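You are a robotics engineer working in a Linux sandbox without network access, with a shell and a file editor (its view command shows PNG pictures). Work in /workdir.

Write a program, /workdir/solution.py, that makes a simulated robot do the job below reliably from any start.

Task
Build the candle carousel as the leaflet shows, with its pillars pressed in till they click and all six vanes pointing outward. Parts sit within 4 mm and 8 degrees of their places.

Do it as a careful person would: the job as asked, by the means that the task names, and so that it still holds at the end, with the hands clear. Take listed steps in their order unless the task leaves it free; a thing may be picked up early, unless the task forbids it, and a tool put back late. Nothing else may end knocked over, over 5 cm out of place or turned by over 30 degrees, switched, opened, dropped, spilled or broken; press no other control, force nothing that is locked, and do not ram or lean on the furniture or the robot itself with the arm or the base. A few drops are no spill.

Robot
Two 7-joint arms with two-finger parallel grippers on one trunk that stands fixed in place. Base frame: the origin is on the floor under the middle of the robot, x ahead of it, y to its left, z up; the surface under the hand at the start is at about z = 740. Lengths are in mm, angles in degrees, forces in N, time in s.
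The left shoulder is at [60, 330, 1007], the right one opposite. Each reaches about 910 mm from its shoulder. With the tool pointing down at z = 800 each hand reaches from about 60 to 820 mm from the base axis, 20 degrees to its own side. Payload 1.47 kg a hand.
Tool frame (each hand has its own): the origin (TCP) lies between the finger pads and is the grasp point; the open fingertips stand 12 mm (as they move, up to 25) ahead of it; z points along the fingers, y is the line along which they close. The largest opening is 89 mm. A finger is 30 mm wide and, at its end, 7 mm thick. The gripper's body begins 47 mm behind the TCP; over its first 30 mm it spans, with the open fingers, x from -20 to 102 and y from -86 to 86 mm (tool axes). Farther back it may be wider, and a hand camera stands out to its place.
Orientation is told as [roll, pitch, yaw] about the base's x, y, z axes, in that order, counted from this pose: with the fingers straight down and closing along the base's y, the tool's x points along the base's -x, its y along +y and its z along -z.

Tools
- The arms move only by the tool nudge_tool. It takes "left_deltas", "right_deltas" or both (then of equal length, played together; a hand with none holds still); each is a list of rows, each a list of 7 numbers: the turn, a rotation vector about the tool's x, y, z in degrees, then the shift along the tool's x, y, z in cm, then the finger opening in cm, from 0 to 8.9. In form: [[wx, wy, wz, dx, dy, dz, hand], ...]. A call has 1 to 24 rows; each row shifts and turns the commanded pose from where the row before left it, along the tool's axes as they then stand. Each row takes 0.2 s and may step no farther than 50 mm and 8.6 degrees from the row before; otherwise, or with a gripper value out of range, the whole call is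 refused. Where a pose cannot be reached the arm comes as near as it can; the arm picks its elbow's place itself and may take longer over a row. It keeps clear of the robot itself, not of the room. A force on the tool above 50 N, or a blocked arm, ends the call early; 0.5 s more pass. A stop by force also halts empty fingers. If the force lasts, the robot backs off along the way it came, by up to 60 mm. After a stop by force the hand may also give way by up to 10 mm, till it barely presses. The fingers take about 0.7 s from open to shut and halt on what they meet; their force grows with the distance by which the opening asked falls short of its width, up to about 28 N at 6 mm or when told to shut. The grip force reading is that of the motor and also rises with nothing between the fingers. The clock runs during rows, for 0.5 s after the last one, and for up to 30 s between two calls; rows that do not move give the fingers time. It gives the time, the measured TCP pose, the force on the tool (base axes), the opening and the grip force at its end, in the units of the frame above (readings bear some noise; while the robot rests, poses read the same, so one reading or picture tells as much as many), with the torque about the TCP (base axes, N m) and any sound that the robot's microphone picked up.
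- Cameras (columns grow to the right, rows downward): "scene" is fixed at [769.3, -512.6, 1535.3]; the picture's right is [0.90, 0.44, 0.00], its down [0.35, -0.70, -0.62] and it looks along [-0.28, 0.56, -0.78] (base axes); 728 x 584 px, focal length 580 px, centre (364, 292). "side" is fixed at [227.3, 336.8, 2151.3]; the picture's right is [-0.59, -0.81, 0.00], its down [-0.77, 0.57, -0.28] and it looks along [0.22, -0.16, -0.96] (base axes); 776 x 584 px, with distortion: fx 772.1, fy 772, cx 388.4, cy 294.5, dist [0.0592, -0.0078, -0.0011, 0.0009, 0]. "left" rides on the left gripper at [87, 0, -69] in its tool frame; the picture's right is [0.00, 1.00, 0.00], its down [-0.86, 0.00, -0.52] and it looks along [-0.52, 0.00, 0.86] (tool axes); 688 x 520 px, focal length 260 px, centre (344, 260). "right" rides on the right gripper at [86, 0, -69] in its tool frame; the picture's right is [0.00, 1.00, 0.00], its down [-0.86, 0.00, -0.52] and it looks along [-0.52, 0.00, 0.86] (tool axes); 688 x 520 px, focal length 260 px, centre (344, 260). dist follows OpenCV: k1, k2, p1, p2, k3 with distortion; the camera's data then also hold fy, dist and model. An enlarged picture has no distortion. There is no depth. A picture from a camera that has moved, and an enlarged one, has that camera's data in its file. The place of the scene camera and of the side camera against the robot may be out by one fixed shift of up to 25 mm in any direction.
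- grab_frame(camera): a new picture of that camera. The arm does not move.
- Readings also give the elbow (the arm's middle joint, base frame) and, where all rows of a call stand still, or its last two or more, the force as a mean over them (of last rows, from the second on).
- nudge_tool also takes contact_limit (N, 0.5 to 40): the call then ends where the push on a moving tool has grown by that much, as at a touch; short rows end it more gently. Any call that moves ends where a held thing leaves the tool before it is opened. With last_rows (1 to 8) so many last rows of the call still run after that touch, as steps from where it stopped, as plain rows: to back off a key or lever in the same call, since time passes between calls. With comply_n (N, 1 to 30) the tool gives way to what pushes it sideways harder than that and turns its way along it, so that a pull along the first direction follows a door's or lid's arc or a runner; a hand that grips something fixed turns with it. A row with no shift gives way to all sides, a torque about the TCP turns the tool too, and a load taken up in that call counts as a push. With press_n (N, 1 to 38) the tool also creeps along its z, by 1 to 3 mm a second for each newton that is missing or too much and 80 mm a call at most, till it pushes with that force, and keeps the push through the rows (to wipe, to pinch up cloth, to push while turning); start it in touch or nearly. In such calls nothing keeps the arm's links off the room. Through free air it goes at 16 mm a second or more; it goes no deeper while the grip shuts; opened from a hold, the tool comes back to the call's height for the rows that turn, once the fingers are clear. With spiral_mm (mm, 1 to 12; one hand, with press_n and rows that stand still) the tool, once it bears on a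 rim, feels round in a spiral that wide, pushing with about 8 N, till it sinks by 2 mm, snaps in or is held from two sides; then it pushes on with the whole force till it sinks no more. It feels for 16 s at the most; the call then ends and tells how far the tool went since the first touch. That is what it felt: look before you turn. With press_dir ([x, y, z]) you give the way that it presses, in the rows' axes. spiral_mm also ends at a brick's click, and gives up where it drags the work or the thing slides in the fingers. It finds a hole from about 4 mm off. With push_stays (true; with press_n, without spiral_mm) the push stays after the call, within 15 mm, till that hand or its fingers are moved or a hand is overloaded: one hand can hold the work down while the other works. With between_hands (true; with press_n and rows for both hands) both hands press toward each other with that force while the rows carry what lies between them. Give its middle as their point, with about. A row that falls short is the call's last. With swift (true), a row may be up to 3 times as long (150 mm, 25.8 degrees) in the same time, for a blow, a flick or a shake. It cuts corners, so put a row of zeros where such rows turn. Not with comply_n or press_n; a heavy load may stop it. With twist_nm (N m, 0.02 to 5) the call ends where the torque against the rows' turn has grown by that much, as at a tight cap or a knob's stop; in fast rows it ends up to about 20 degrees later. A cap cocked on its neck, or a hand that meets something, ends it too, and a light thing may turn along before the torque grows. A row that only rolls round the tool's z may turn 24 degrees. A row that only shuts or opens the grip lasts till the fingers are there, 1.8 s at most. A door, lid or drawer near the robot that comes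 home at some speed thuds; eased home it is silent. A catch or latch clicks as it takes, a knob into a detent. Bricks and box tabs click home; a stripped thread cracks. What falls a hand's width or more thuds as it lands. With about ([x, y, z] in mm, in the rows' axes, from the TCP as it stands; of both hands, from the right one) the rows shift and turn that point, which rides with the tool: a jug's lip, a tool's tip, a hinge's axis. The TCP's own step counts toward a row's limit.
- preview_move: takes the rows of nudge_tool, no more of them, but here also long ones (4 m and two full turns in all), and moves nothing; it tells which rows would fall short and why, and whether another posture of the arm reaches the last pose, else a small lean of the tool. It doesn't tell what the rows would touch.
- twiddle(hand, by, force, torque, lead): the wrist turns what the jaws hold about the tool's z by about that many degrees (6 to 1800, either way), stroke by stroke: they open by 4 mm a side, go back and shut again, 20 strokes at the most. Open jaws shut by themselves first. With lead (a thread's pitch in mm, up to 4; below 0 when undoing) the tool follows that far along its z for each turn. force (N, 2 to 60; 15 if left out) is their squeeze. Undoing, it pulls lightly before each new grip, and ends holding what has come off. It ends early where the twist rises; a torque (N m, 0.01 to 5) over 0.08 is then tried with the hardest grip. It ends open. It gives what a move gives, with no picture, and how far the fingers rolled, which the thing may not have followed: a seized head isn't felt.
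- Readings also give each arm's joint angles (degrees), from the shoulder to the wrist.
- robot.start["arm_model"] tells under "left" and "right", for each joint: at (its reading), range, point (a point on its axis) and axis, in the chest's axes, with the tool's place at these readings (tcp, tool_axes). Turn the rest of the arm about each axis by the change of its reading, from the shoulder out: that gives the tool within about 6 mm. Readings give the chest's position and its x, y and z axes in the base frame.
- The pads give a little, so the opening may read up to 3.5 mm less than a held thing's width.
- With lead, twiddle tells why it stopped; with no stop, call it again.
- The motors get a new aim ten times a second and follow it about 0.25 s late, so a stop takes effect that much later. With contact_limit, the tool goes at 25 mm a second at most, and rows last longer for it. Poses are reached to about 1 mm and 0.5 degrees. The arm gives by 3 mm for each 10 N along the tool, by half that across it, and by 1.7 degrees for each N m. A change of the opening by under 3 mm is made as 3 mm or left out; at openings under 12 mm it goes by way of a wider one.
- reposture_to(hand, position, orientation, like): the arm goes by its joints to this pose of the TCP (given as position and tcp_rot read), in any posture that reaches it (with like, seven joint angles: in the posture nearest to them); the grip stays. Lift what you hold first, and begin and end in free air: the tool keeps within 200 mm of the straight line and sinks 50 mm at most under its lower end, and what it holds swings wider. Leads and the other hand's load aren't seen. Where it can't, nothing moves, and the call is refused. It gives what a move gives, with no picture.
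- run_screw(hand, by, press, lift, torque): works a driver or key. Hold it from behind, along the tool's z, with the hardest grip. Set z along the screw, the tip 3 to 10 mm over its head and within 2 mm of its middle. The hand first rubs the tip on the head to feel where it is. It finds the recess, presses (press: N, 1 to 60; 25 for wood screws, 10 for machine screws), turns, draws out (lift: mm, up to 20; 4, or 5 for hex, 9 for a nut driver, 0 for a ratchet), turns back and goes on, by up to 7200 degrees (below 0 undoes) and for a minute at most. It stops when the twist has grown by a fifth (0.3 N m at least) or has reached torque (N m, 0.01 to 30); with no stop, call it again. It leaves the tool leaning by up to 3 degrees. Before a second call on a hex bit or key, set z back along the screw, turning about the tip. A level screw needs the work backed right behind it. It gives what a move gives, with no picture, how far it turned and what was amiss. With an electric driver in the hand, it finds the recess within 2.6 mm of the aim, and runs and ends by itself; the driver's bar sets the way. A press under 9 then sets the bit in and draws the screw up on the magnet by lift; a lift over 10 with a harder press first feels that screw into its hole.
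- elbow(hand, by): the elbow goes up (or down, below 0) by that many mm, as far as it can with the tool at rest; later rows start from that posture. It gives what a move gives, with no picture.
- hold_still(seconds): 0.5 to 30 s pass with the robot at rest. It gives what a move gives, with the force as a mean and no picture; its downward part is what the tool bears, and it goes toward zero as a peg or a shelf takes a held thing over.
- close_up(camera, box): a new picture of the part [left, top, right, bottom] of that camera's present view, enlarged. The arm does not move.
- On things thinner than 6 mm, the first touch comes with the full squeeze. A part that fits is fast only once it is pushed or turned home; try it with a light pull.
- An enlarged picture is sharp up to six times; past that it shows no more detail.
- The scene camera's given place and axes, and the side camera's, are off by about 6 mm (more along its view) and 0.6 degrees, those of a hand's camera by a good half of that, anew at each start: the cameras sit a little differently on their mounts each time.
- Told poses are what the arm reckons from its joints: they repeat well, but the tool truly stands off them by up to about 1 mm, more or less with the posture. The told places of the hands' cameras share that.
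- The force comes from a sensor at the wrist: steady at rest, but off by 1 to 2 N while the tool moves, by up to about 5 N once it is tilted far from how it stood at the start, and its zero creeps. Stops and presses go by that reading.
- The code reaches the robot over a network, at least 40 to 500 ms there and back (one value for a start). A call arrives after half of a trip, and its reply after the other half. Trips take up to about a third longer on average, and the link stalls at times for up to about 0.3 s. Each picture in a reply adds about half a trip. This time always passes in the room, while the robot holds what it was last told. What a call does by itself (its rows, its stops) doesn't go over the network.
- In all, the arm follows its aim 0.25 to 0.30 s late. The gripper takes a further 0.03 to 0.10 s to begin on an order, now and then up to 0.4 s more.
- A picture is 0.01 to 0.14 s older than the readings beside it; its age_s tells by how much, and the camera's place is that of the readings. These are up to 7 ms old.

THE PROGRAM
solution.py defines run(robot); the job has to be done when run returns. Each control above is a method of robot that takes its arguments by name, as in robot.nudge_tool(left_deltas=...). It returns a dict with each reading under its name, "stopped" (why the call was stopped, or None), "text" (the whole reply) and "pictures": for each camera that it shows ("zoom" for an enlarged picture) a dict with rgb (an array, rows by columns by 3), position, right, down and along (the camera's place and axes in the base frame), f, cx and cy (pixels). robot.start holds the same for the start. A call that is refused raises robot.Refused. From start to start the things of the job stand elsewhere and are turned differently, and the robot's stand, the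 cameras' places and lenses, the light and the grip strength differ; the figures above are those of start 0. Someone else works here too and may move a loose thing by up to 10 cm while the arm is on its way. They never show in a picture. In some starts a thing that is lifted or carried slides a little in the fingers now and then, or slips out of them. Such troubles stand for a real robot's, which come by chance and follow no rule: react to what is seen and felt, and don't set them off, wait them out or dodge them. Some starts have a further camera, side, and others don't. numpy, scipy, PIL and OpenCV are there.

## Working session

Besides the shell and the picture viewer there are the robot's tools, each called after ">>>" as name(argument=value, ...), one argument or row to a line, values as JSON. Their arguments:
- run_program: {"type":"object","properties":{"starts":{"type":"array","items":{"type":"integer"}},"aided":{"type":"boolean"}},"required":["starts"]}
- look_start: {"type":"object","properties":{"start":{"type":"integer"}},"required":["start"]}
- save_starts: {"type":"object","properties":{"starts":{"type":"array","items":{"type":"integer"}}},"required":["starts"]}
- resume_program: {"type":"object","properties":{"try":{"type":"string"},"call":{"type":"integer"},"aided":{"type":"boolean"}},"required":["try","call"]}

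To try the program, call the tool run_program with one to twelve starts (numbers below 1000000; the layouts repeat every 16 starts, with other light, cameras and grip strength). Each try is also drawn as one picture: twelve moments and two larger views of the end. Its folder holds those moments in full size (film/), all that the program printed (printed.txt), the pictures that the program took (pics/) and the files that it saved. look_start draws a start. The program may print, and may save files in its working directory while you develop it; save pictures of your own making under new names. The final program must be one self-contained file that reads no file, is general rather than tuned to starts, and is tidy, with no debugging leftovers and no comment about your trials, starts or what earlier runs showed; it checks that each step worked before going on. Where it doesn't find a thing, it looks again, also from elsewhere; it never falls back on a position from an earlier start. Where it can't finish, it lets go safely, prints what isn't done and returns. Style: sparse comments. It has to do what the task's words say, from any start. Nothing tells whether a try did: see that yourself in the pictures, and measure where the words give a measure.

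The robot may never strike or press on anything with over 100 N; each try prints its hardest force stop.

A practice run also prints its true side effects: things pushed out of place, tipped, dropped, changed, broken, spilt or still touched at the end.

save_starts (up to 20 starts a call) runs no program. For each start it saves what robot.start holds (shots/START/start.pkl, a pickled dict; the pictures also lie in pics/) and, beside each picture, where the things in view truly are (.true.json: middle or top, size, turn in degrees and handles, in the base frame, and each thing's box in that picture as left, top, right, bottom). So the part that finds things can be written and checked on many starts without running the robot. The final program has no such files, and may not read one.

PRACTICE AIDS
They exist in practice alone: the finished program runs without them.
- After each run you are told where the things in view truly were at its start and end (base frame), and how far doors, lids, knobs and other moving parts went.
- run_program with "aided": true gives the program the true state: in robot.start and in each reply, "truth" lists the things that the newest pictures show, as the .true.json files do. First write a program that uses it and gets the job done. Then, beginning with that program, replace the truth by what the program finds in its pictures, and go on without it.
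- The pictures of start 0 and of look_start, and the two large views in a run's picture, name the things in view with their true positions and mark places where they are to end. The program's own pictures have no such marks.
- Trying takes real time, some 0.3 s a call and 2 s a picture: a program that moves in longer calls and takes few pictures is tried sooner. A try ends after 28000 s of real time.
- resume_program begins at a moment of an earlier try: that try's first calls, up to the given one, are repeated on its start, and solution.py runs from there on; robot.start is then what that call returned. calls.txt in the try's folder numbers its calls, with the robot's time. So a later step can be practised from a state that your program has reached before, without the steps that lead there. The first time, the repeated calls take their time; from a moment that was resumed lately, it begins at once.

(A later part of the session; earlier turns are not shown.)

```bash
cd /workdir && cat src/90_job.py
```

```text
# ---------------------------------------------------------------- putting a part in

class Aim:
    """Guesses of how far a held part truly is from where it seems to be, weeded out by where it lands."""
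    COUNT = 3000

    def __init__(self, sight, rng):
        self.rng, self.weights = rng, np.ones(self.COUNT)
        self.errors = rng.normal(size=(self.COUNT, 3)) * 0.8 + rng.normal(size=(self.COUNT, 1)) * sight
        self.errors *= rng.choice((1, 1, 2.2), (self.COUNT, 1))

    def missed(self, offset, sunk):
        off = norm((self.errors + offset)[:, :2], axis=1)
        expected = self.errors[:, 2] + 1.2 * np.maximum(2.8 - off, 0)
        self.weights *= (0.05 + ramp(off, 0.7, 1.6)) * (0.02 + np.exp(-0.5 * ((sunk - expected) / 0.7) ** 2))
        self.errors += self.rng.normal(size=self.errors.shape) * 0.15

    def best(self):
        offsets = grid(*[np.arange(-5, 5.1, 0.5)] * 2, [0])
        return max(offsets, key=lambda offset: np.exp(-0.5 * np.sum((offset + self.errors)[:, :2] ** 2, 1)) @ self.weights)


class Insertion:
    """Puts the part that a hand holds into a seat, by sight and then by feel."""

    def __init__(self, arm, eyes, parent, seat):
        self.arm, self.eyes, self.parent, self.seat = arm, eyes, parent, seat
        self.part, self.shape, self.depth = arm.held, arm.held.shape, STEP_OF[arm.held.shape].depth
        self.sight = unit(apply(self.tool_at(0), EYE) - (parent.pose @ seat)[:3, 3])

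    def tool_at(self, height, offset=np.zeros(3)):
        at = self.parent.pose @ self.seat @ pose(p=height * Z)
        if self.shape is HUB or self.shape is PLATE and height > self.depth / 2:
            spindle = apply(self.arm.world.all(TURNTABLE)[0].pose, TURNTABLE.top)
            offset = offset + (spindle - at[:3, 3]) * (1, 1, 0)
        return shifted(at @ inv(self.arm.hold), offset)

    def height(self):
        return (inv(self.parent.pose @ self.seat) @ self.part.pose)[2, 3]

    def rise_to(self, height):
        self.arm.glide(shifted(self.arm.tool, (height - self.height()) * Z), step=4)

    def look(self, from_the_side=False):
        arm, eyes = self.arm, self.eyes
        pictures = [eyes.snap(arm, self.part, *(arm.world.family(self.parent) if self.parent.shape is BASE else [self.parent]))]
        eyes.expect_carousel(arm, pictures)
        if from_the_side or not eyes.follow_held(arm, pictures, most=3.0):
            if not eyes.follow_held(arm, pictures + eyes.side_view(arm, pictures)):
                raise Setback("the %s was not made out in the hand" % self.shape.name)

    def approach(self):
        """Comes in high, as the part may have slid down in the fingers; a wide part stops where it hides nothing."""
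        arm, peek = self.arm, {PLATE: 65, HUB: 45}.get(self.shape, 0)
        hovers = np.array([self.tool_at(self.depth + 14 + 24 * share, -unit(self.sight * (1, 1, 0)) * peek * share) for share in (1, 0.6, 0.3, 0)])
        gaps = arm.margins(hovers)
        fine = np.isfinite(arm.kin.best(hovers, 15)[0]) & (gaps >= min(gaps[-1] - 1, 6))
        arm.travel(hovers[fine.argmax() if fine.any() else -1])
        end_on = between(self.sight, Z) < 24 and not peek
        self.look(end_on)
        arm.glide(self.tool_at(self.depth + 14), step=5, contact_limit=5.0)
        if not peek and not end_on:
            self.look()

    def peck(self, attempts):
        """Lowers the part gently, a little aside each time that it lands on the rim; says whether it went in."""
        arm, aim, offset = self.arm, Aim(self.sight, self.arm.rng), np.zeros(3)
        above, rim = self.depth, 12.0 if self.shape is PLATE else self.depth
        for attempt in range(attempts):
            arm.glide(self.tool_at(above + 4, offset), step=4, contact_limit=5.0)
            arm.settle()
            way = [self.tool_at(h, offset) for h in (above + 2.5, above - 4, min(above - 4, rim + 3), -5)]
            arm.glide(*way, step=(1.5, 1, 2.5, 1), contact_limit=3.0)
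            above = rim if self.height() < rim + 8 else self.depth
            landed = self.part.pose[:3, 3] - (self.tool_at(self.depth) @ arm.hold)[:3, 3], above - self.height()
            debug("down", attempt, True, self.height(), arm.force, offset, landed[0])
            if 1.5 < self.height() < above - 1:
                arm.glide(shifted(arm.tool, -(self.height() + 5) * Z), step=0.7, contact_limit=9.0)
                debug("on", self.height(), arm.force)
            if self.height() < 0.4 * rim:
                return True
            aim.missed(*landed)
            offset = aim.best()
            self.rise_to(max(above, self.height()) + 4)
        self.rise_to(self.depth + 14)
        return False

    def run(self):
        self.approach()
        if not self.peck(3):
            self.look(from_the_side=True)
            if not self.peck(5):
                raise Setback("the %s did not go in" % self.shape.name)


# ---------------------------------------------------------------- the job

class Job:
    def __init__(self, robot):
        self.robot, self.world = robot, World()
        self.arms = [Arm(robot, side, self.world) for side in ("left", "right")]
        self.arms[0].other, self.arms[1].other = self.arms[::-1]
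        self.eyes = Eyes(self.arms, self.world)
        self.reviews, self.last_seen, self.setbacks = dict(REVIEWS), None, 0

    def free_seats(self, step):
        taken = [t.seat[:3, 3] for t in self.world.all(step.shape) if t.parent]
        return [seat for seat in step.seats if all(norm(seat[:3, 3] - at) > 15 for at in taken)]

    def loose(self, shape):
        return [t for t in self.world.all(shape) if not t.parent]

    def plan(self, step):
        """The most awkward part goes first, while there is most room; easy parts take the awkward seats."""
        parent, seats, parts = self.world.all(step.parent)[0], self.free_seats(step), self.loose(step.shape)
        picks = {part: [Costs(arm, part) for arm in self.arms] for part in parts}
        places = [[Costs(arm, parts[0], parent.pose @ seat, step.depth + 14) for arm in self.arms] for seat in seats]
        strains = [min(20, *(costs.values.min() for costs in pair)) for pair in places]
        routes = {}
        for part in parts:
            best = NO_ROUTE
            for seat, pair, strain in zip(seats, places, strains):
                for pick, place in zip(picks[part], pair):
                    route = direct(pick, place, min(best.cost + 0.5 * strain, 25))
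                    best = cheapest([best, route._replace(cost=route.cost - 0.5 * strain, seat=seat)])
            routes[part] = best
        for part in sorted(parts, key=lambda t: -routes[t].cost):
            if any(routes[t].cost < routes[part].cost and norm(t.middle - part.middle) < 55 for t in parts):
                continue
            for i in np.argsort(strains)[:3]:
                for pick, place in zip(picks[part], places[i][::-1]) if routes[part].cost > 13 else ():
                    routes[part] = cheapest([routes[part], handover(pick.usable(30), place, self.world)._replace(seat=seats[i])])
                if routes[part].cost < 20:
                    break
            # Failing all else, the part is picked up anyhow and set down where there is room.
            routes[part] = cheapest([routes[part]] + [Route(25 + grasp.cost, grasp) for pick in picks[part] if routes[part].cost > 25 for grasp in pick.usable(10)])
            if routes[part].first:
                return part, routes[part]
        raise Setback("no way to grasp a %s" % step.shape.name)

    def close_on(self, arm, part, grasp):
        """Comes to the part along the fingers and shuts them on it."""
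        goal = part.pose @ grasp.tool
        reply = arm.glide(backed(goal, 28), backed(goal, 7), goal, step=(5, 4, 1.2), contact_limit=4.0)
        short = norm(arm.tool[:3, 3] - goal[:3, 3])
        debug("close", bool(reply["stopped"]), short)
        if short > (2.5 if reply["stopped"] else 4):
            arm.glide(backed(arm.tool, HOVER - min(short, 30)), step=10)
            raise Setback("the fingers did not get round the %s" % part.shape.name)
        if reply["stopped"]:
            arm.glide(backed(arm.tool, 1.5))
        opening = arm.opening
        arm.fingers(0)
        debug("width", arm.width, arm.force)
        if not -1.5 < arm.width - grasp.width < 3.5:
            arm.fingers(opening)
            arm.glide(backed(arm.tool, HOVER), step=10)
            raise Setback("the fingers did not shut well on the %s" % part.shape.name)
        off = inv(goal) @ arm.tool
        arm.hold = inv(grasp.tool @ pose(turn(Y, rotvec(off[:3, :3])[1]), off[:3, 3] * (1, 0, 1)))
        arm.held, arm.grasp, part.hand = part, grasp, arm

    def let_go(self, arm, back=HOVER):
        part, arm.held = arm.held, None
        if part.hand is arm:
            part.hand = None
        arm.fingers(opening_for(arm.grasp.width, True))
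        arm.glide(backed(arm.tool, 16), backed(arm.tool, back), step=(4, 20))

    def pick(self, part, grasp):
        arm, world = grasp.arm, self.world
        arm.other.park()
        arm.opening = float(opening_for(grasp.width))
        arm.travel(backed(part.pose @ grasp.tool, HOVER))
        picture, before = self.eyes.snap(arm, part, border=30), part.pose
        quality = refit([part], [picture], world, (2, 2, 0.5), (1.2, 1.2, 3))
        debug("pick", part.shape.name, quality, part.pose[:3, 3] - before[:3, 3], rotvec(part.pose[:3, :3] @ before[:3, :3].T))
        if quality < 0.5:
            raise Missing(part, "the %s is no longer where it was" % part.shape.name)
        for board in world.all(BOARD):
            fit([board], [picture], world, (1, 1, 0.1), (0.01, 0.01, 0.2), 2.0, pose(p=part.middle))
        if world.gaps(backed(part.pose @ grasp.tool, APPROACH), arm.opening, world.standing(part)).min() < -1:
            raise Setback("there is less room at the %s than it seemed" % part.shape.name)
        self.close_on(arm, part, grasp)
        arm.glide(shifted(arm.tool, 18 * Z), shifted(arm.tool, max(32, STEP_OF[part.shape].depth + 6) * Z), step=(4, 10))

    def pass_on(self, route):
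        giver, taker = route.first.arm, route.second.arm
        part = giver.held
        giver.travel(route.meeting @ inv(giver.hold))
        own = self.eyes.snap(giver, part, border=25)
        taker.opening = float(opening_for(route.second.width))
        taker.travel(backed(part.pose @ route.second.tool, 110))
        if not self.eyes.follow_held(giver, [own], most=3.0):
            self.eyes.follow_held(giver, [own, self.eyes.snap(taker, part, border=30)])
        giver.settle()
        taker.glide(backed(part.pose @ route.second.tool, HOVER), step=15)
        try:
            before = part.pose
            quality = refit([part], [self.eyes.snap(taker, part)], self.world, 1.5, 2.5)
            debug("take", quality, part.pose[:3, 3] - before[:3, 3], rotvec(part.pose[:3, :3] @ before[:3, :3].T))
            if quality < 0.45:
                raise Setback("the %s was not made out in the other hand" % part.shape.name)
            self.close_on(taker, part, route.second)
        except Setback:
            taker.glide(backed(taker.tool, 70), step=15)
            raise
        self.let_go(giver, 110)
        taker.settle()

    def set_down(self, arm):
        pose_there = resting_place(arm)
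        debug("set down", pose_there[:3, 3])
        arm.other.park()
        arm.travel(shifted(pose_there @ inv(arm.hold), 35 * Z))
        arm.glide(shifted(arm.tool, -27 * Z), shifted(arm.tool, -40 * Z), step=(3, 1), contact_limit=3.0)
        self.let_go(arm)

    def deliver(self, step, planned):
        """Seats the part that a hand holds, by way of the other hand if that is better."""
        parent, seats = self.world.all(step.parent)[0], self.free_seats(step)
        for passes in range(3):
            arm = next(arm for arm in self.arms if arm.held)
            own = NO_ROUTE if planned is None else seating(arm, parent, [planned])
            if own.cost > 9:
                own = cheapest([seating(arm, parent, seats)])
            debug("seating", arm.side, own.cost)
            if own.cost > 9 and passes < 2:
                held = [Grasp(arm, inv(arm.hold), arm.grasp.width, 0.0)]
                other = NO_ROUTE
                for seat in sorted(seats, key=lambda seat: seat is not planned)[:3]:
                    if other.cost > 14:
                        place = Costs(arm.other, arm.held, parent.pose @ seat, step.depth + 14)
                        other = cheapest([other, handover(held, place, self.world)._replace(seat=seat)])
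                debug("handover", other.cost)
                if other.cost < own.cost:
                    self.pass_on(other)
                    planned = other.seat
                    continue
            if own.seat is None:
                self.set_down(arm)
                raise Setback("the %s has to be grasped in another way" % step.shape.name)
            return self.insert(arm, parent, own.seat)

    def insert(self, arm, parent, seat):
        part, clicks = arm.held, arm.clicks
        arm.other.park()
        Insertion(arm, self.eyes, parent, seat).run()
        part.parent, part.seat, part.clicked = parent, seat, arm.clicks > clicks
        self.let_go(arm)
        self.world.arrange(parent)
        self.eyes.confirm([part], [self.eyes.snap(arm, part, parent)])

    def press(self, pillar):
        """Presses on the top of a pillar with shut fingers till it clicks."""
        top = apply(pillar.pose, PILLAR.top)
        arm, tool = pressing(self.arms, pillar, top)
        arm.other.park()
        arm.opening = 0.0
        arm.travel(shifted(tool, 25 * Z))
        self.eyes.expect_carousel(arm, [self.eyes.snap(arm, *self.world.family(self.eyes.base))])
        tool, clicks = shifted(tool, apply(pillar.pose, PILLAR.top) - top), arm.clicks
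        touched = arm.glide(shifted(tool, 9 * Z), shifted(tool, -7 * Z), step=(4, 1), contact_limit=3.0)["stopped"]
        debug("touch", bool(touched), arm.tool[2, 3] - tool[2, 3])
        for push in (22.0, 38.0):
            if touched and arm.clicks == clicks:
                arm.nudge(arm.rows(np.array([arm.tool] * 9)), press_n=push, press_dir=(-arm.tool[2, :3]).tolist())
                debug("press", push, arm.clicks - clicks, arm.tool[2, 3] - tool[2, 3], arm.force)
        bottomed = touched and arm.force[2] > 33 and arm.tool[2, 3] < tool[2, 3] + 2
        arm.glide(shifted(arm.tool, 35 * Z), step=8)
        # One that stands at its full depth under the hardest push twice over has clicked already.
        pillar.clicked = arm.clicks > clicks or bottomed and self.setbacks > 0
        if not pillar.clicked:
            self.eyes.confirm([pillar], [self.eyes.snap(arm, pillar, self.eyes.base)])
            raise Setback("a pillar did not click")

    def unclicked(self, step):
        return [t for t in self.world.all(PILLAR) if step.shape is PILLAR and t.parent and not t.clicked]

    def pending(self):
        return [step for step in STEPS if self.free_seats(step) or self.unclicked(step) or step.shape in self.reviews]

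    def advance(self, step):
        """Does the next thing that the step still needs."""
        world, eyes, holder = self.world, self.eyes, next((arm for arm in self.arms if arm.held), None)
        if not eyes.ready:
            eyes.survey(25.0 * (self.setbacks % 3))
        elif holder and self.setbacks % 4 == 3:
            self.set_down(holder)
            raise Setback("the %s is to be grasped afresh" % step.shape.name)
        elif holder:
            self.deliver(step, None)
        elif self.free_seats(step):
            if self.last_seen is not None:
                near, self.last_seen = self.last_seen, None
                eyes.hunt(step.shape, near)
            if self.setbacks == 5:
                eyes.survey(25.0)
            if not self.loose(step.shape):
                eyes.hunt(step.shape)
            if not self.loose(step.shape):
                raise Setback("a %s was not found" % step.shape.name)
            part, route = self.plan(step)
            debug("PLAN", step.shape.name, route.first.arm.side, route.cost, route.first.width, coordinates(part.pose @ route.first.tool).round(), bool(route.second))
            self.pick(part, route.first)
            self.deliver(step, route.seat)
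        elif self.unclicked(step):
            self.press(self.unclicked(step)[0])
        else:
            eyes.confirm(world.all(*self.reviews[step.shape]), eyes.views(eyes.base.middle + 70 * Z, 330, 130, 3))
            del self.reviews[step.shape]

    def note(self, trouble):
        """Forgets what a setback has shown to be wrong, and steers later tries away from where it came about."""
        print("Setback:", trouble)
        self.setbacks += 1
        for arm in self.arms:
            arm.troubles.append(arm.tool)
        if isinstance(trouble, Missing):
            self.last_seen = trouble.part.middle
            self.world.things = [t for t in self.world.things if t not in self.world.family(trouble.part)]

    def build(self):
        for _ in range(70):
            if not self.pending() or self.setbacks > 9:
                break
            try:
                self.advance(self.pending()[0])
            except (Setback, self.robot.Refused) as trouble:
                self.note(trouble)
            else:
                self.setbacks = 0
                for arm in self.arms:
                    arm.troubles = []

    def finish(self):
        """Sets down what is still held, takes the hands clear and says how the job stands."""
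        for arm in sorted(self.arms, key=lambda arm: not arm.held):
            for _ in range(3):
                try:
                    if arm.held:
                        self.set_down(arm)
                    arm.park()
                except (Setback, self.robot.Refused) as trouble:
                    print("Setback:", trouble)
        for step in self.pending():
            print("Not done: %s (%d not in place, %d not clicked)" % (step.shape.name, len(self.free_seats(step)), len(self.unclicked(step))))
        if not self.pending():
            print("The carousel is built.")
```

```bash
cd /workdir && cat src/10_geom.py src/20_parts.py src/30_kin.py src/40_world.py
```

```text
"""Builds the candle carousel in the leaflet's order with two arms and their hand cameras.

Lengths are in mm and angles in degrees. A pose is a 4 x 4 matrix in the robot's base frame.
"""
from collections import namedtuple
from functools import cache, lru_cache

import cv2
import numpy as np
from scipy.optimize import least_squares
from scipy.spatial import ConvexHull
from scipy.spatial.transform import Rotation

X, Y, Z = np.eye(3)
DOWN = np.diag([-1.0, 1.0, -1.0])
norm = np.linalg.norm


class Setback(Exception):
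    """A step did not work; the caller may look again and retry."""


class Missing(Setback):
    """A part is not where it was thought to be."""

    def __init__(self, part, why):
        super().__init__(why)
        self.part = part


# ---------------------------------------------------------------- geometry

def unit(v):
    v = np.asarray(v, float)
    return v / np.maximum(norm(v, axis=-1, keepdims=True), 1e-12)


def turn(axis, degrees):
    x, y, z = axis
    k = np.array([[0, -z, y], [z, 0, -x], [-y, x, 0.0]])
    a = np.radians(degrees)[..., None, None]
    return np.eye(3) + np.sin(a) * k + (1 - np.cos(a)) * (k @ k)


def spin(rotvec):
    return Rotation.from_rotvec(rotvec, degrees=True).as_matrix()


def rotvec(r):
    return Rotation.from_matrix(r).as_rotvec(degrees=True)


def pose(r=np.eye(3), p=(0, 0, 0)):
    r, p = np.asarray(r, float), np.asarray(p, float)
    t = np.zeros(np.broadcast_shapes(r.shape[:-2], p.shape[:-1]) + (4, 4))
    t[..., :3, :3], t[..., :3, 3], t[..., 3, 3] = r, p, 1
    return t


def upright(p, yaw=0.0):
    return pose(turn(Z, yaw), p)


def inv(t):
    r = np.swapaxes(t[..., :3, :3], -1, -2)
    return pose(r, -(r @ t[..., :3, 3:])[..., 0])


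def apply(t, points):
    points = np.asarray(points, float)
    if points.ndim == 1:
        return t[..., :3, :3] @ points + t[..., :3, 3]
    return points @ np.swapaxes(t[..., :3, :3], -1, -2) + t[..., None, :3, 3]


def shifted(t, by):
    return pose(p=by) @ t


def backed(t, by):
    return t @ pose(p=-np.multiply.outer(by, Z))


def polar(radius, degrees, z=0.0):
    a = np.radians(degrees)
    return np.stack(np.broadcast_arrays(radius * np.cos(a), radius * np.sin(a), z), -1)


def heading(v):
    return np.degrees(np.arctan2(v[..., 1], v[..., 0]))


def between(a, b):
    return np.degrees(np.arccos(np.clip(np.sum(unit(a) * unit(b), -1), -1, 1)))


def angle_about(axis, a, b):
    return np.degrees(np.arctan2(np.sum(np.cross(a, b) * axis, -1),
                                 np.sum(a * b, -1) - np.sum(a * axis, -1) * np.sum(b * axis, -1)))


def swing(a, b):
    """The least rotation that takes direction a to direction b."""
    return spin(unit(np.cross(a, b) + 1e-9 * X) * between(a, b))


def wrapped(degrees, period=360.0):
    return (degrees + period / 2) % period - period / 2


def grid(*axes):
    return np.stack(np.meshgrid(*axes, indexing="ij"), -1).reshape(-1, len(axes)).astype(float)


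def resampled(items, count):
    return items[np.linspace(0, len(items) - 1, count).astype(int)]


def thinned(items, most):
    return resampled(items, min(most, len(items)))


def coordinates(t):
    """A tool pose as position, lean from straight down (two numbers) and turn about its own axis."""
    lean = swing(-Z, t[:3, 2])
    return np.r_[t[:3, 3], rotvec(lean)[:2], heading((lean.T @ t[:3, :3] @ DOWN)[:, 0])]


def tool_pose(c):
    c = np.asarray(c, float)
    return pose(spin(c[..., 3:] * (1, 1, 0)) @ turn(Z, c[..., 5]) @ DOWN, c[..., :3])


def through(points, steps):
    """Tool poses along straight lines through the given coordinates, with a length of step for each line."""
    way = [points[0][None]]
    for a, b, step in zip(points, points[1:], np.broadcast_to(steps, len(points) - 1)):
        d = b - a
        n = int(np.ceil(max(norm(d[:3]) / step, (norm(d[3:5]) + abs(d[5])) / np.clip(step / 3, 3, 8))))
        way.append(np.linspace(a, b, n + 1)[1:])
    return tool_pose(np.concatenate(way if sum(map(len, way)) > 1 else way * 2))


def apart(a, b):
    """The distance and the angle between two poses."""
    cosine = (np.sum(a[..., :3, :3] * b[..., :3, :3], (-1, -2)) - 1) / 2
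    return norm(a[..., :3, 3] - b[..., :3, 3], axis=-1), np.degrees(np.arccos(cosine.clip(-1, 1)))
# ---------------------------------------------------------------- the parts, as unions of convex pieces

RED, GREEN, BROWN, WOOD, PALE, WHITE, PAPER, TABLE, ANY = range(9)
TABLE_Z, BOARD_TOP, BASE_TOP, PILLAR_RING, CUP_RING = 740.0, 18.0, 20.0, 66.0, 88.0


class Piece:
    def __init__(self, vertices, colour=ANY):
        self.vertices, self.colour = np.asarray(vertices, float), colour
        self.hull = ConvexHull(self.vertices)
        self.planes = np.unique(self.hull.equations.round(4), axis=0)
        self.low, self.high = self.vertices.min(0), self.vertices.max(0)

    def outside(self, points):
        return (points @ self.planes[:, :3].T + self.planes[:, 3]).max(-1)

    def hides(self, eye, points):
        at_eye = self.planes[:, :3] @ eye + self.planes[:, 3]
        rate = (points - eye) @ self.planes[:, :3].T
        t = -at_eye / np.where(np.abs(rate) < 1e-9, 1e-9, rate)
        return np.where(rate < 0, t, 0).max(1) < np.where(rate >= 0, t, 1).min(1).clip(max=1)

    def edges(self, spacing):
        """Rows of point, tangent and the normals of the two faces that meet there."""
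        rows, normals = [], self.hull.equations[:, :3]
        for i, (face, others) in enumerate(zip(self.hull.simplices, self.hull.neighbors)):
            for k, j in enumerate(others):
                if i < j and normals[i] @ normals[j] < 0.9999:
                    a, b = self.vertices[np.delete(face, k)]
                    n = int(np.ceil(norm(b - a) / spacing))
                    rows += [[a + (b - a) * (s + 0.5) / n, unit(b - a), normals[i], normals[j]] for s in range(n)]
        return np.array(rows)

    def skin(self, spacing, rng):
        """Rows of point and normal, spread over the surface."""
        corners = self.vertices[self.hull.simplices]
        area = norm(np.cross(corners[:, 1] - corners[:, 0], corners[:, 2] - corners[:, 0]), axis=1) / 2
        faces = rng.choice(len(area), int(area.sum() / spacing ** 2) + 8, p=area / area.sum())
        points = np.einsum("nk,nkj->nj", rng.dirichlet(np.ones(3), len(faces)), corners[faces])
        return np.stack([points, self.hull.equations[faces, :3]], 1)


def lathe(profile, colour=ANY, at=(0, 0, 0), sides=32):
    return Piece(np.concatenate([polar(r, np.arange(sides) * 360 / sides, z) for r, z in profile]) + at, colour)


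def block(xs, ys, zs, colour=ANY):
    return Piece(grid(xs, ys, zs), colour)


def hole(centre, radius, square_at=None):
    """Edge rows for the dark mouth of a hole in a face that looks up."""
    if square_at is None:
        a = np.arange(0, 360, 20.0)
        points = polar(radius, a)
    else:
        a = np.repeat(np.arange(4) * 90.0, 4) + square_at
        points = polar(radius, a) + polar(radius, a + 90) * np.tile([-0.66, -0.22, 0.22, 0.66], 4)[:, None]
    up = np.tile(Z, (len(a), 1))
    return np.stack([points + centre, polar(1, a + 90), up, up], 1)


class Shape:
    """A part. Its z axis points up when it is in place; `order` is its symmetry about z (0: round).

    The first piece is the one to search for. `seats` are poses over a surface that it has besides lying on it.
    """

    def __init__(self, name, pieces, holes=(), order=0, spacing=1.5, seats=(), lies=20.0):
        self.name, self.pieces, self.order = name, pieces, order
        rng = np.random.default_rng(0)
        edges, skin, colours = [], [], []
        for piece in pieces:
            rest = [other for other in pieces if other is not piece]
            e, s = piece.edges(spacing), piece.skin(spacing, rng)
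            for other in rest:
                e = e[other.outside(e[:, 0]) > (0.05 if other.colour == piece.colour else -0.05) - (e[:, 1, 2] ** 2 > 0.5) * 0.04]
                s = s[other.outside(s[:, 0]) > 0.05]
            edges.append(e)
            skin.append(s)
            colours += [piece.colour] * len(s)
        self.edges = np.concatenate(edges + list(holes))
        self.mouth = np.arange(len(self.edges)) >= sum(map(len, edges))
        self.edge_colours = np.repeat([piece.colour for piece in pieces] + [ANY], [*map(len, edges), self.mouth.sum()])
        self.crease = self.mouth | (np.sum(self.edges[:, 2] * self.edges[:, 3], 1) < 0.8)
        mixed = rng.permutation(len(colours))
        mixed = mixed[np.array(colours)[mixed] != ANY]
        self.skin, self.colours = np.concatenate(skin)[mixed], np.array(colours)[mixed]
        self.area, self.holes = len(mixed) * spacing ** 2, np.array([rows[:, 0].mean(0) for rows in holes]).reshape(-1, 3)
        self.key = skin[0][:, 0].mean(0)
        self.corners = np.concatenate([piece.vertices for piece in pieces])
        self.middle = (self.corners.min(0) + self.corners.max(0)) / 2
        self.radius = norm(self.corners - self.middle, axis=1).max()
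        self.foot, self.top = self.corners[:, 2].min() * Z, self.corners[:, 2].max() * Z
        points = np.concatenate([self.corners, self.edges[~self.mouth, 0]])
        self.cloud = points[np.unique(points // 1.5, axis=0, return_index=True)[1]]
        _, first, self.cell = np.unique(self.cloud // 7, axis=0, return_index=True, return_inverse=True)
        self.sparse = self.cloud[first]
        self.lying = [rest for rest in self.stable_poses(np.concatenate(skin)[:, 0].mean(0)) if apply(rest, self.middle)[2] < lies]
        self.rests = np.array([*seats, *self.lying])

    def distance(self, points, far):
        """From points to the surface, up to `far` and never overrated."""
        best = np.full(points.shape[:-1], far, float)
        for piece in self.pieces:
            rough = norm(np.maximum(np.maximum(piece.low - points, points - piece.high), 0), axis=-1)
            close = rough < best
            exact = piece.outside(points[close])
            best[close] = np.minimum(best[close], np.where(exact > 0, np.maximum(exact, rough[close]), exact))
        return best

    def stable_poses(self, centre):
        hull, found = ConvexHull(self.corners), {}
        for face, plane in zip(hull.simplices, hull.equations):
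            shares = np.linalg.solve((self.corners[face] - centre).T + 1e-9 * np.eye(3), plane[:3])
            if shares.min() > -0.12 * shares.sum():
                name = tuple(np.round(plane[:3] * 4)) if self.order == 1 else round(between(plane[:3], Z) / 8)
                found[name] = pose(swing(plane[:3], -Z), -plane[3] * Z)
        return list(found.values())


def blade():
    half = [(5.0, 5.0), (61.5, 19.6), (64.2, 19.8), (66.5, 18.7), (67.9, 16.6), (70.4, 6.0), (70.9, 0.0)]
    flat = [(x, side * y, z) for x, y in half for side in (-1, 1) for z in (-1, 1)]
    return Piece(apply(BLADE, flat), PALE)


BLADE = pose(turn(X, 30.0), (0, 0, 11.5))
PILLAR_ANGLES, CUP_ANGLES = 45.0 + 90 * np.arange(4), 90.0 * np.arange(4)
TOADSTOOL_ANGLES, VANE_ANGLES = 120.0 * np.arange(3), 60.0 * np.arange(6)
SEATED = [np.eye(4)]

BASE = Shape("base", [lathe([(107, -BASE_TOP), (108, 1 - BASE_TOP), (108, -0.8), (107.2, 0)], WOOD, sides=48)]
             + [lathe(profile, ANY, at, 24) for at in polar(CUP_RING, CUP_ANGLES) for profile in ([(16, 0), (16, 2)], [(10.5, 2), (10.5, 16)])],
             [hole(at, 3.95) for at in polar(PILLAR_RING, PILLAR_ANGLES, -1)] + [hole(-Z, 3.0)], 4, 3.0, [pose(p=BASE_TOP * Z)], 0)
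TURNTABLE = Shape("turntable", [lathe([(43, 0), (43, 11.5), (42.5, 12)], GREEN), lathe([(7, 12), (7, 61), (4, 66)], WOOD),
                                lathe([(2.5, 66), (2.5, 144.3), (1.8, 145)], sides=16), lathe([(1.8, -16), (2.5, -15.3), (2.5, 0)], sides=16)],
                  [hole(at, 3.9) for at in polar(29, TOADSTOOL_ANGLES, 11)], 3, seats=SEATED, lies=78)
TOADSTOOL = Shape("toadstool", [lathe([(12, 23.8), (12, 28.3), (9.8, 33.3), (5, 38.2)], RED), lathe([(7.5, 0), (5.6, 23.8)], WHITE),
                                lathe([(2.8, -8.7), (3.5, -8), (3.5, 0)], WOOD, sides=16)], spacing=1.0, seats=SEATED, lies=30)
PILLAR = Shape("pillar", [lathe([(5.5, 18), (7.2, 42), (5.3, 87)], BROWN), lathe([(8, 0), (8, 14), (5.5, 18)], BROWN),
                          lathe([(5.3, 87), (8, 92), (8, 105)], BROWN), lathe([(3.6, 105), (3.6, 115.5), (2.2, 117)], WOOD, sides=16),
                          lathe([(2.8, -12), (3.6, -11), (3.6, 0)], WOOD, sides=16)], seats=SEATED)
PLATE = Shape("top plate", [Piece([turn(Z, a) @ (64, y, z) for a in CUP_ANGLES for y in (-46, 46) for z in (0, 8)], PALE),
                            lathe([(12, 8), (12, 22)], BROWN)],
              [hole(at, 4.3) for at in polar(PILLAR_RING, PILLAR_ANGLES, 8)] + [hole(22 * Z, 3.5)], 4, 2.0, [pose(p=8 * Z)])
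CANDLE = Shape("candle", [lathe([(6.2, 0), (6.9, 1), (6.9, 66), (2, 74)], RED), lathe([(0.55, 74), (0.55, 79)], sides=8)],
               seats=[pose(p=-16 * Z)], lies=45)
HUB = Shape("hub", [lathe([(41, 0), (41, 11.5), (40.5, 12)], RED), lathe([(9, 12), (9, 29), (6, 33)], RED)],
            [hole(polar(30, a, 11), 3.8, a) for a in VANE_ANGLES], 6)
VANE = Shape("vane", [blade(), block((-5.9, 5.9), (-5.9, 5.9), (0, 19.9), PALE), block((-3.5, 3.5), (-3.5, 3.5), (-10.7, 0), PALE)],
             order=1, spacing=1.0, seats=SEATED + [pose(turn(X, flip), 1.5 * Z) @ inv(BLADE) for flip in (0, 180)])
BOARD = Shape("board", [block((-140, 140), (-135, 135), (0, BOARD_TOP), WOOD)], (), 2, 4.0, SEATED, 0)
LEAFLET = Shape("leaflet", [Piece(grid((0, 304), (-215, 215), (-3, 0)) @ turn(Y, -60.0).T, PAPER)], (), 1, 6.0, SEATED, 0)
CLUTTER = Shape("things on a board", [block((-150, 150), (-150, 150), (0, 160), WOOD)], (), 2, 20.0, SEATED, 0)


# ---------------------------------------------------------------- the gripper and the arm's kinematics

EYE = np.array([87.0, 0, -69])


def tip(opening):
    """How far the fingertips stand ahead of the TCP."""
    return np.sqrt(55 ** 2 - ((opening - 18) / 2) ** 2) - 30


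def gripper_boxes(opening):
    """Boxes (x, y and z ranges) that cover the half of the gripper with y > 0; the first is the finger's pad."""
    h, t = opening / 2, tip(opening)
    return np.array([
        [-15.4, 15.4, h, h + 7.2, t - 40, t], [-12, 12, h + 1, h + 10, t - 40, t - 3],
        [-8.5, 8.5, h + 1, h + 13.5, t - 40, t - 6.5], [-14, 14, min(h + 2, 30), h + 19, -50, t - 36],
        [-7.5, 7.5, h + 10, h + 33, -50, t - 45], [-7.5, 7.5, h + 10, 55 + 0.75 * h, -70 - 0.4 * h, t - 54],
        [-25, 25, 0, 52, -62, -47], [-30, 30, 0, 52, -95, -62], [-38, 38, 0, 52, -190, -95],
        [-60, -30, 0, 20, -122, -79], [73, 111, 0, 15, -100, -62], [35, 85, 0, 6, -126, -85],
    ]).reshape(-1, 3, 2)


def box_distance(boxes, points):
    """From points in the tool's frame to the nearest of the mirrored boxes; below 0 inside."""
    x, y, z = (np.float32(c) for c in (points[..., 0], np.abs(points[..., 1]), points[..., 2]))
    best = np.full(x.shape, 1e4, np.float32)
    for (x0, x1), (y0, y1), (z0, z1) in np.float32(boxes):
        dx, dz = np.maximum(x0 - x, x - x1), np.maximum(z0 - z, z - z1)
        dy = np.maximum(y0 - y, y - y1) if y0 else y - y1
        deep = np.maximum(np.maximum(dx, dy), dz)
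        away = np.sqrt(np.maximum(dx, 0) ** 2 + np.maximum(dy, 0) ** 2 + np.maximum(dz, 0) ** 2)
        best = np.minimum(best, np.where(deep < 0, deep, away))
    return best


def gripper_points(opening, dense=False):
    """The corners of the boxes, or points all over them."""
    counts = [(9, 3, 11)] + [(5, 3, 9)] * 2 + [(4, 4, 4)] * 9 if dense else [(2, 2, 2)] * 12
    points = np.concatenate([grid(*(np.linspace(*span, k) for span, k in zip(box, n))) for box, n in zip(gripper_boxes(opening), counts)])
    return np.concatenate([points, points * (1, -1, 1)])


def two_turns(w1, w2, a, b, branch):
    """Angles such that turn(w1) @ turn(w2) @ a = b."""
    c, n = w1 @ w2, np.cross(w1, w2)
    p, q = (c * (a @ w2) - b @ w1) / (c * c - 1), (c * (b @ w1) - a @ w2) / (c * c - 1)
    rest = (np.sum(a * a, -1) - p ** 2 - q ** 2 - 2 * p * q * c) / (n @ n)
    middle = p[..., None] * w1 + q[..., None] * w2 + branch * np.sqrt(np.maximum(rest, 0))[..., None] * n
    return angle_about(w1, middle, b), angle_about(w2, a, middle), rest >= 0


class Kinematics:
    """Closed-form postures of one arm, one for each angle of its last joint."""
    LAST = np.arange(-168.0, 169.0, 8.0)

    def __init__(self, model, chest, chest_axes):
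        axes = np.array(chest_axes, float).T
        self.at = np.array(model["at"], float)
        self.low, self.high = np.array(model["range"], float).T
        self.points, self.axes = np.array(model["point"]) @ axes.T + chest, unit(np.array(model["axis"]) @ axes.T)
        self.tool = pose(spin(rotvec(axes @ np.array(model["tool_axes"]).T)), axes @ model["tcp"] + chest)
        self.shoulder = self.points[0]
        self.branch = min((1, -1), key=lambda b: norm(self.solve(self.tool, self.at[6], b)[0] - self.at[3:]))

    def solve(self, tool, last, branch):
        """Joints 4 to 7, the elbow, the wrist and the reach to spare."""
        s, e, w = self.points[[0, 3, 5]]
        moved = tool @ inv(self.tool)
        hand = moved[..., :3, :3] @ turn(self.axes[6], self.at[6] - last)
        wrist = apply(moved, self.points[6]) + hand @ (w - self.points[6])
        upper, fore, span = norm(s - e), norm(w - e), norm(wrist - s, axis=-1)
        now = angle_about(self.axes[3], s - e, w - e)
        t4 = np.sign(now) * np.degrees(np.arccos(((upper ** 2 + fore ** 2 - span ** 2) / (2 * upper * fore)).clip(-1, 1))) - now
        r4 = turn(self.axes[3], t4)
        t5, t6, found = two_turns(self.axes[4], self.axes[5], ((s - wrist)[..., None, :] @ hand)[..., 0, :], (s - e) @ r4 + e - w, branch)
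        r3 = hand @ np.swapaxes(r4 @ turn(self.axes[4], t5) @ turn(self.axes[5], t6), -1, -2)
        middle = (self.low + self.high)[3:] / 2
        q = wrapped(np.stack([t4, t5, t6, last - self.at[6] + 0 * t4], -1) + self.at[3:] - middle) + middle
        return q, r3 @ (e - s) + s, wrist, np.where(found, upper + fore - span, -100)

    def swivel(self, elbow, wrist):
        return np.abs(angle_about(unit(wrist - self.shoulder), Z, elbow - self.shoulder))

    def best(self, tools, least=6.0):
        """The easiest posture for each pose: its strain (inf if there is none), joints 4 to 7, elbow and wrist."""
        q, elbow, wrist, spare = self.solve(tools[:, None], self.LAST, self.branch)
        swivel, room = self.swivel(elbow, wrist), np.minimum(q - self.low[3:], self.high[3:] - q).min(-1)
        strain = (swivel / 20) ** 2 + (np.maximum(0, 50 - spare) / 22) ** 2 + (np.maximum(0, 35 - room) / 15) ** 2
        strain = np.where((spare > least) & (room > 10) & (swivel < 35), strain + np.clip((30 - q[..., 2]) / 25, 0, 2), np.inf)
        return [a[np.arange(len(tools)), strain.argmin(-1)] for a in (strain, q, elbow, wrist)]

    def natural(self, tool):
        _, q, _, wrist = self.best(tool[None])
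        return np.r_[-heading(wrist[0] - self.shoulder), 0, 0, q[0]]

    def forward(self, q):
        """The tool's pose, and a point and the direction of each joint's axis."""
        t, points, axes = np.eye(4) + np.zeros(q.shape[:-1] + (1, 1)), [], []
        for i, (point, axis) in enumerate(zip(self.points, self.axes)):
            points.append(apply(t, point))
            axes.append(t[..., :3, :3] @ axis)
            r = turn(axis, q[..., i] - self.at[i])
            t = t @ pose(r, point - r @ point)
        return t @ self.tool, np.stack(points, -2), np.stack(axes, -2)

    def track(self, ways, joints):
        """The joints along ways of equal length, moved as little as can be, and how far the tool strays."""
        q, passed, stray = np.tile(joints, (len(ways), 1)), [], np.zeros(len(ways))
        for goal in np.swapaxes(ways, 0, 1):
            for _ in range(2):
                tool, points, axes = self.forward(q)
                rates = np.concatenate([np.cross(axes, tool[:, None, :3, 3] - points) / 300, axes], -1)
                error = np.c_[(goal - tool)[:, :3, 3] / 300, np.cross(tool[:, :3, :3], goal[:, :3, :3], axis=1).sum(-1) / 2]
                ease = np.radians(0.25 * (np.maximum(0, 30 - q + self.low) - np.maximum(0, 30 + q - self.high)))
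                wanted = error - np.einsum("njk,nj->nk", rates, ease)
                step = rates @ np.linalg.solve(np.swapaxes(rates, 1, 2) @ rates + 1e-4 * np.eye(6), wanted[..., None])
                q = np.clip(q + np.degrees(step[..., 0] + ease).clip(-40, 40), self.low, self.high)
            passed.append(q)
            stray = np.maximum(stray, 300 * norm(error, axis=1))
        return np.stack(passed, 1), stray


# ---------------------------------------------------------------- what stands where

def paint(image, points, value):
    cv2.fillConvexPoly(image, cv2.convexHull(np.rint(points).clip(-20000, 20000).astype(np.int32)), value)


class Thing:
    def __init__(self, shape, at):
        self.shape, self.pose = shape, at
        self.parent, self.seat, self.hand, self.quality, self.clicked = None, None, None, 0.0, False

    @property
    def middle(self):
        return apply(self.pose, self.shape.middle)


def hulls(things):
    return [apply(thing.pose, piece.vertices) for thing in things for piece in thing.shape.pieces]


class World:
    """The table, the wall along its left edge and the things that have been found."""
    FAR = 25.0

    def __init__(self):
        self.things, self.table = [], TABLE_Z
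        self.low, self.high = np.array([200.0, -750.0]), np.array([1200.0, 600.0])

    def all(self, *shapes):
        return [t for t in self.things if t.shape in shapes]

    def standing(self, *without):
        return [t for t in self.things if not t.hand and t not in without]

    def family(self, root):
        """A thing and all that is seated on it."""
        return [root] + [member for child in self.things if child.parent is root for member in self.family(child)]

    def arrange(self, root):
        for thing in self.family(root)[1:]:
            thing.pose = thing.parent.pose @ thing.seat

    def relief(self):
        """A function that gives the height of the table, board, base or plate under points."""
        corner, heights = np.array([0, -1000]), np.full((2000, 1400), self.table, np.float32)
        for slab in self.all(BOARD, BASE) + [plate for plate in self.all(PLATE) if not plate.hand]:
            points = apply(slab.pose, slab.shape.pieces[0].vertices)
            paint(heights, points[:, :2] - corner, float(points[:, 2].max()))
        return lambda points: heights[tuple(np.moveaxis(np.rint(points[..., :2] - corner).clip(0, (1399, 1999)).astype(int), -1, 0)[::-1])]

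    def from_wall(self, points):
        return self.high[1] + 10 - points[..., 1]

    def distance(self, points, things, far=FAR):
        flat = points.reshape(-1, 3)
        best = np.minimum(np.minimum(flat[:, 2] - self.table, self.from_wall(flat)), far)
        for thing in things:
            near = np.flatnonzero(np.sum((flat - thing.middle) ** 2, 1) < (thing.shape.radius + far) ** 2)
            if len(near):
                best[near] = thing.shape.distance(apply(inv(thing.pose), flat[near]), best[near])
        return best.reshape(points.shape[:-1])

    def gaps(self, tools, opening, things, far=FAR):
        """The least gap between the gripper and anything else, for each tool pose."""
        boxes, back = gripper_boxes(opening), inv(tools)
        gap = self.distance(apply(tools, gripper_points(opening)), things, far).min(1)
        for thing in things:
            shape, local = thing.shape, back @ thing.pose
            near = np.flatnonzero(box_distance(boxes, apply(local, shape.middle)) - shape.radius < gap)
            if len(near):
                rough = box_distance(boxes, apply(local[near], shape.sparse))
                gap[near] = np.minimum(gap[near], rough.min(1))
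                i, j = np.nonzero((rough < np.minimum(gap[near], 8)[:, None] + 8)[:, shape.cell])
                points = np.einsum("nij,nj->ni", local[near[i], :3, :3], shape.cloud[j]) + local[near[i], :3, 3]
                np.minimum.at(gap, near[i], box_distance(boxes, points))
        return gap
```

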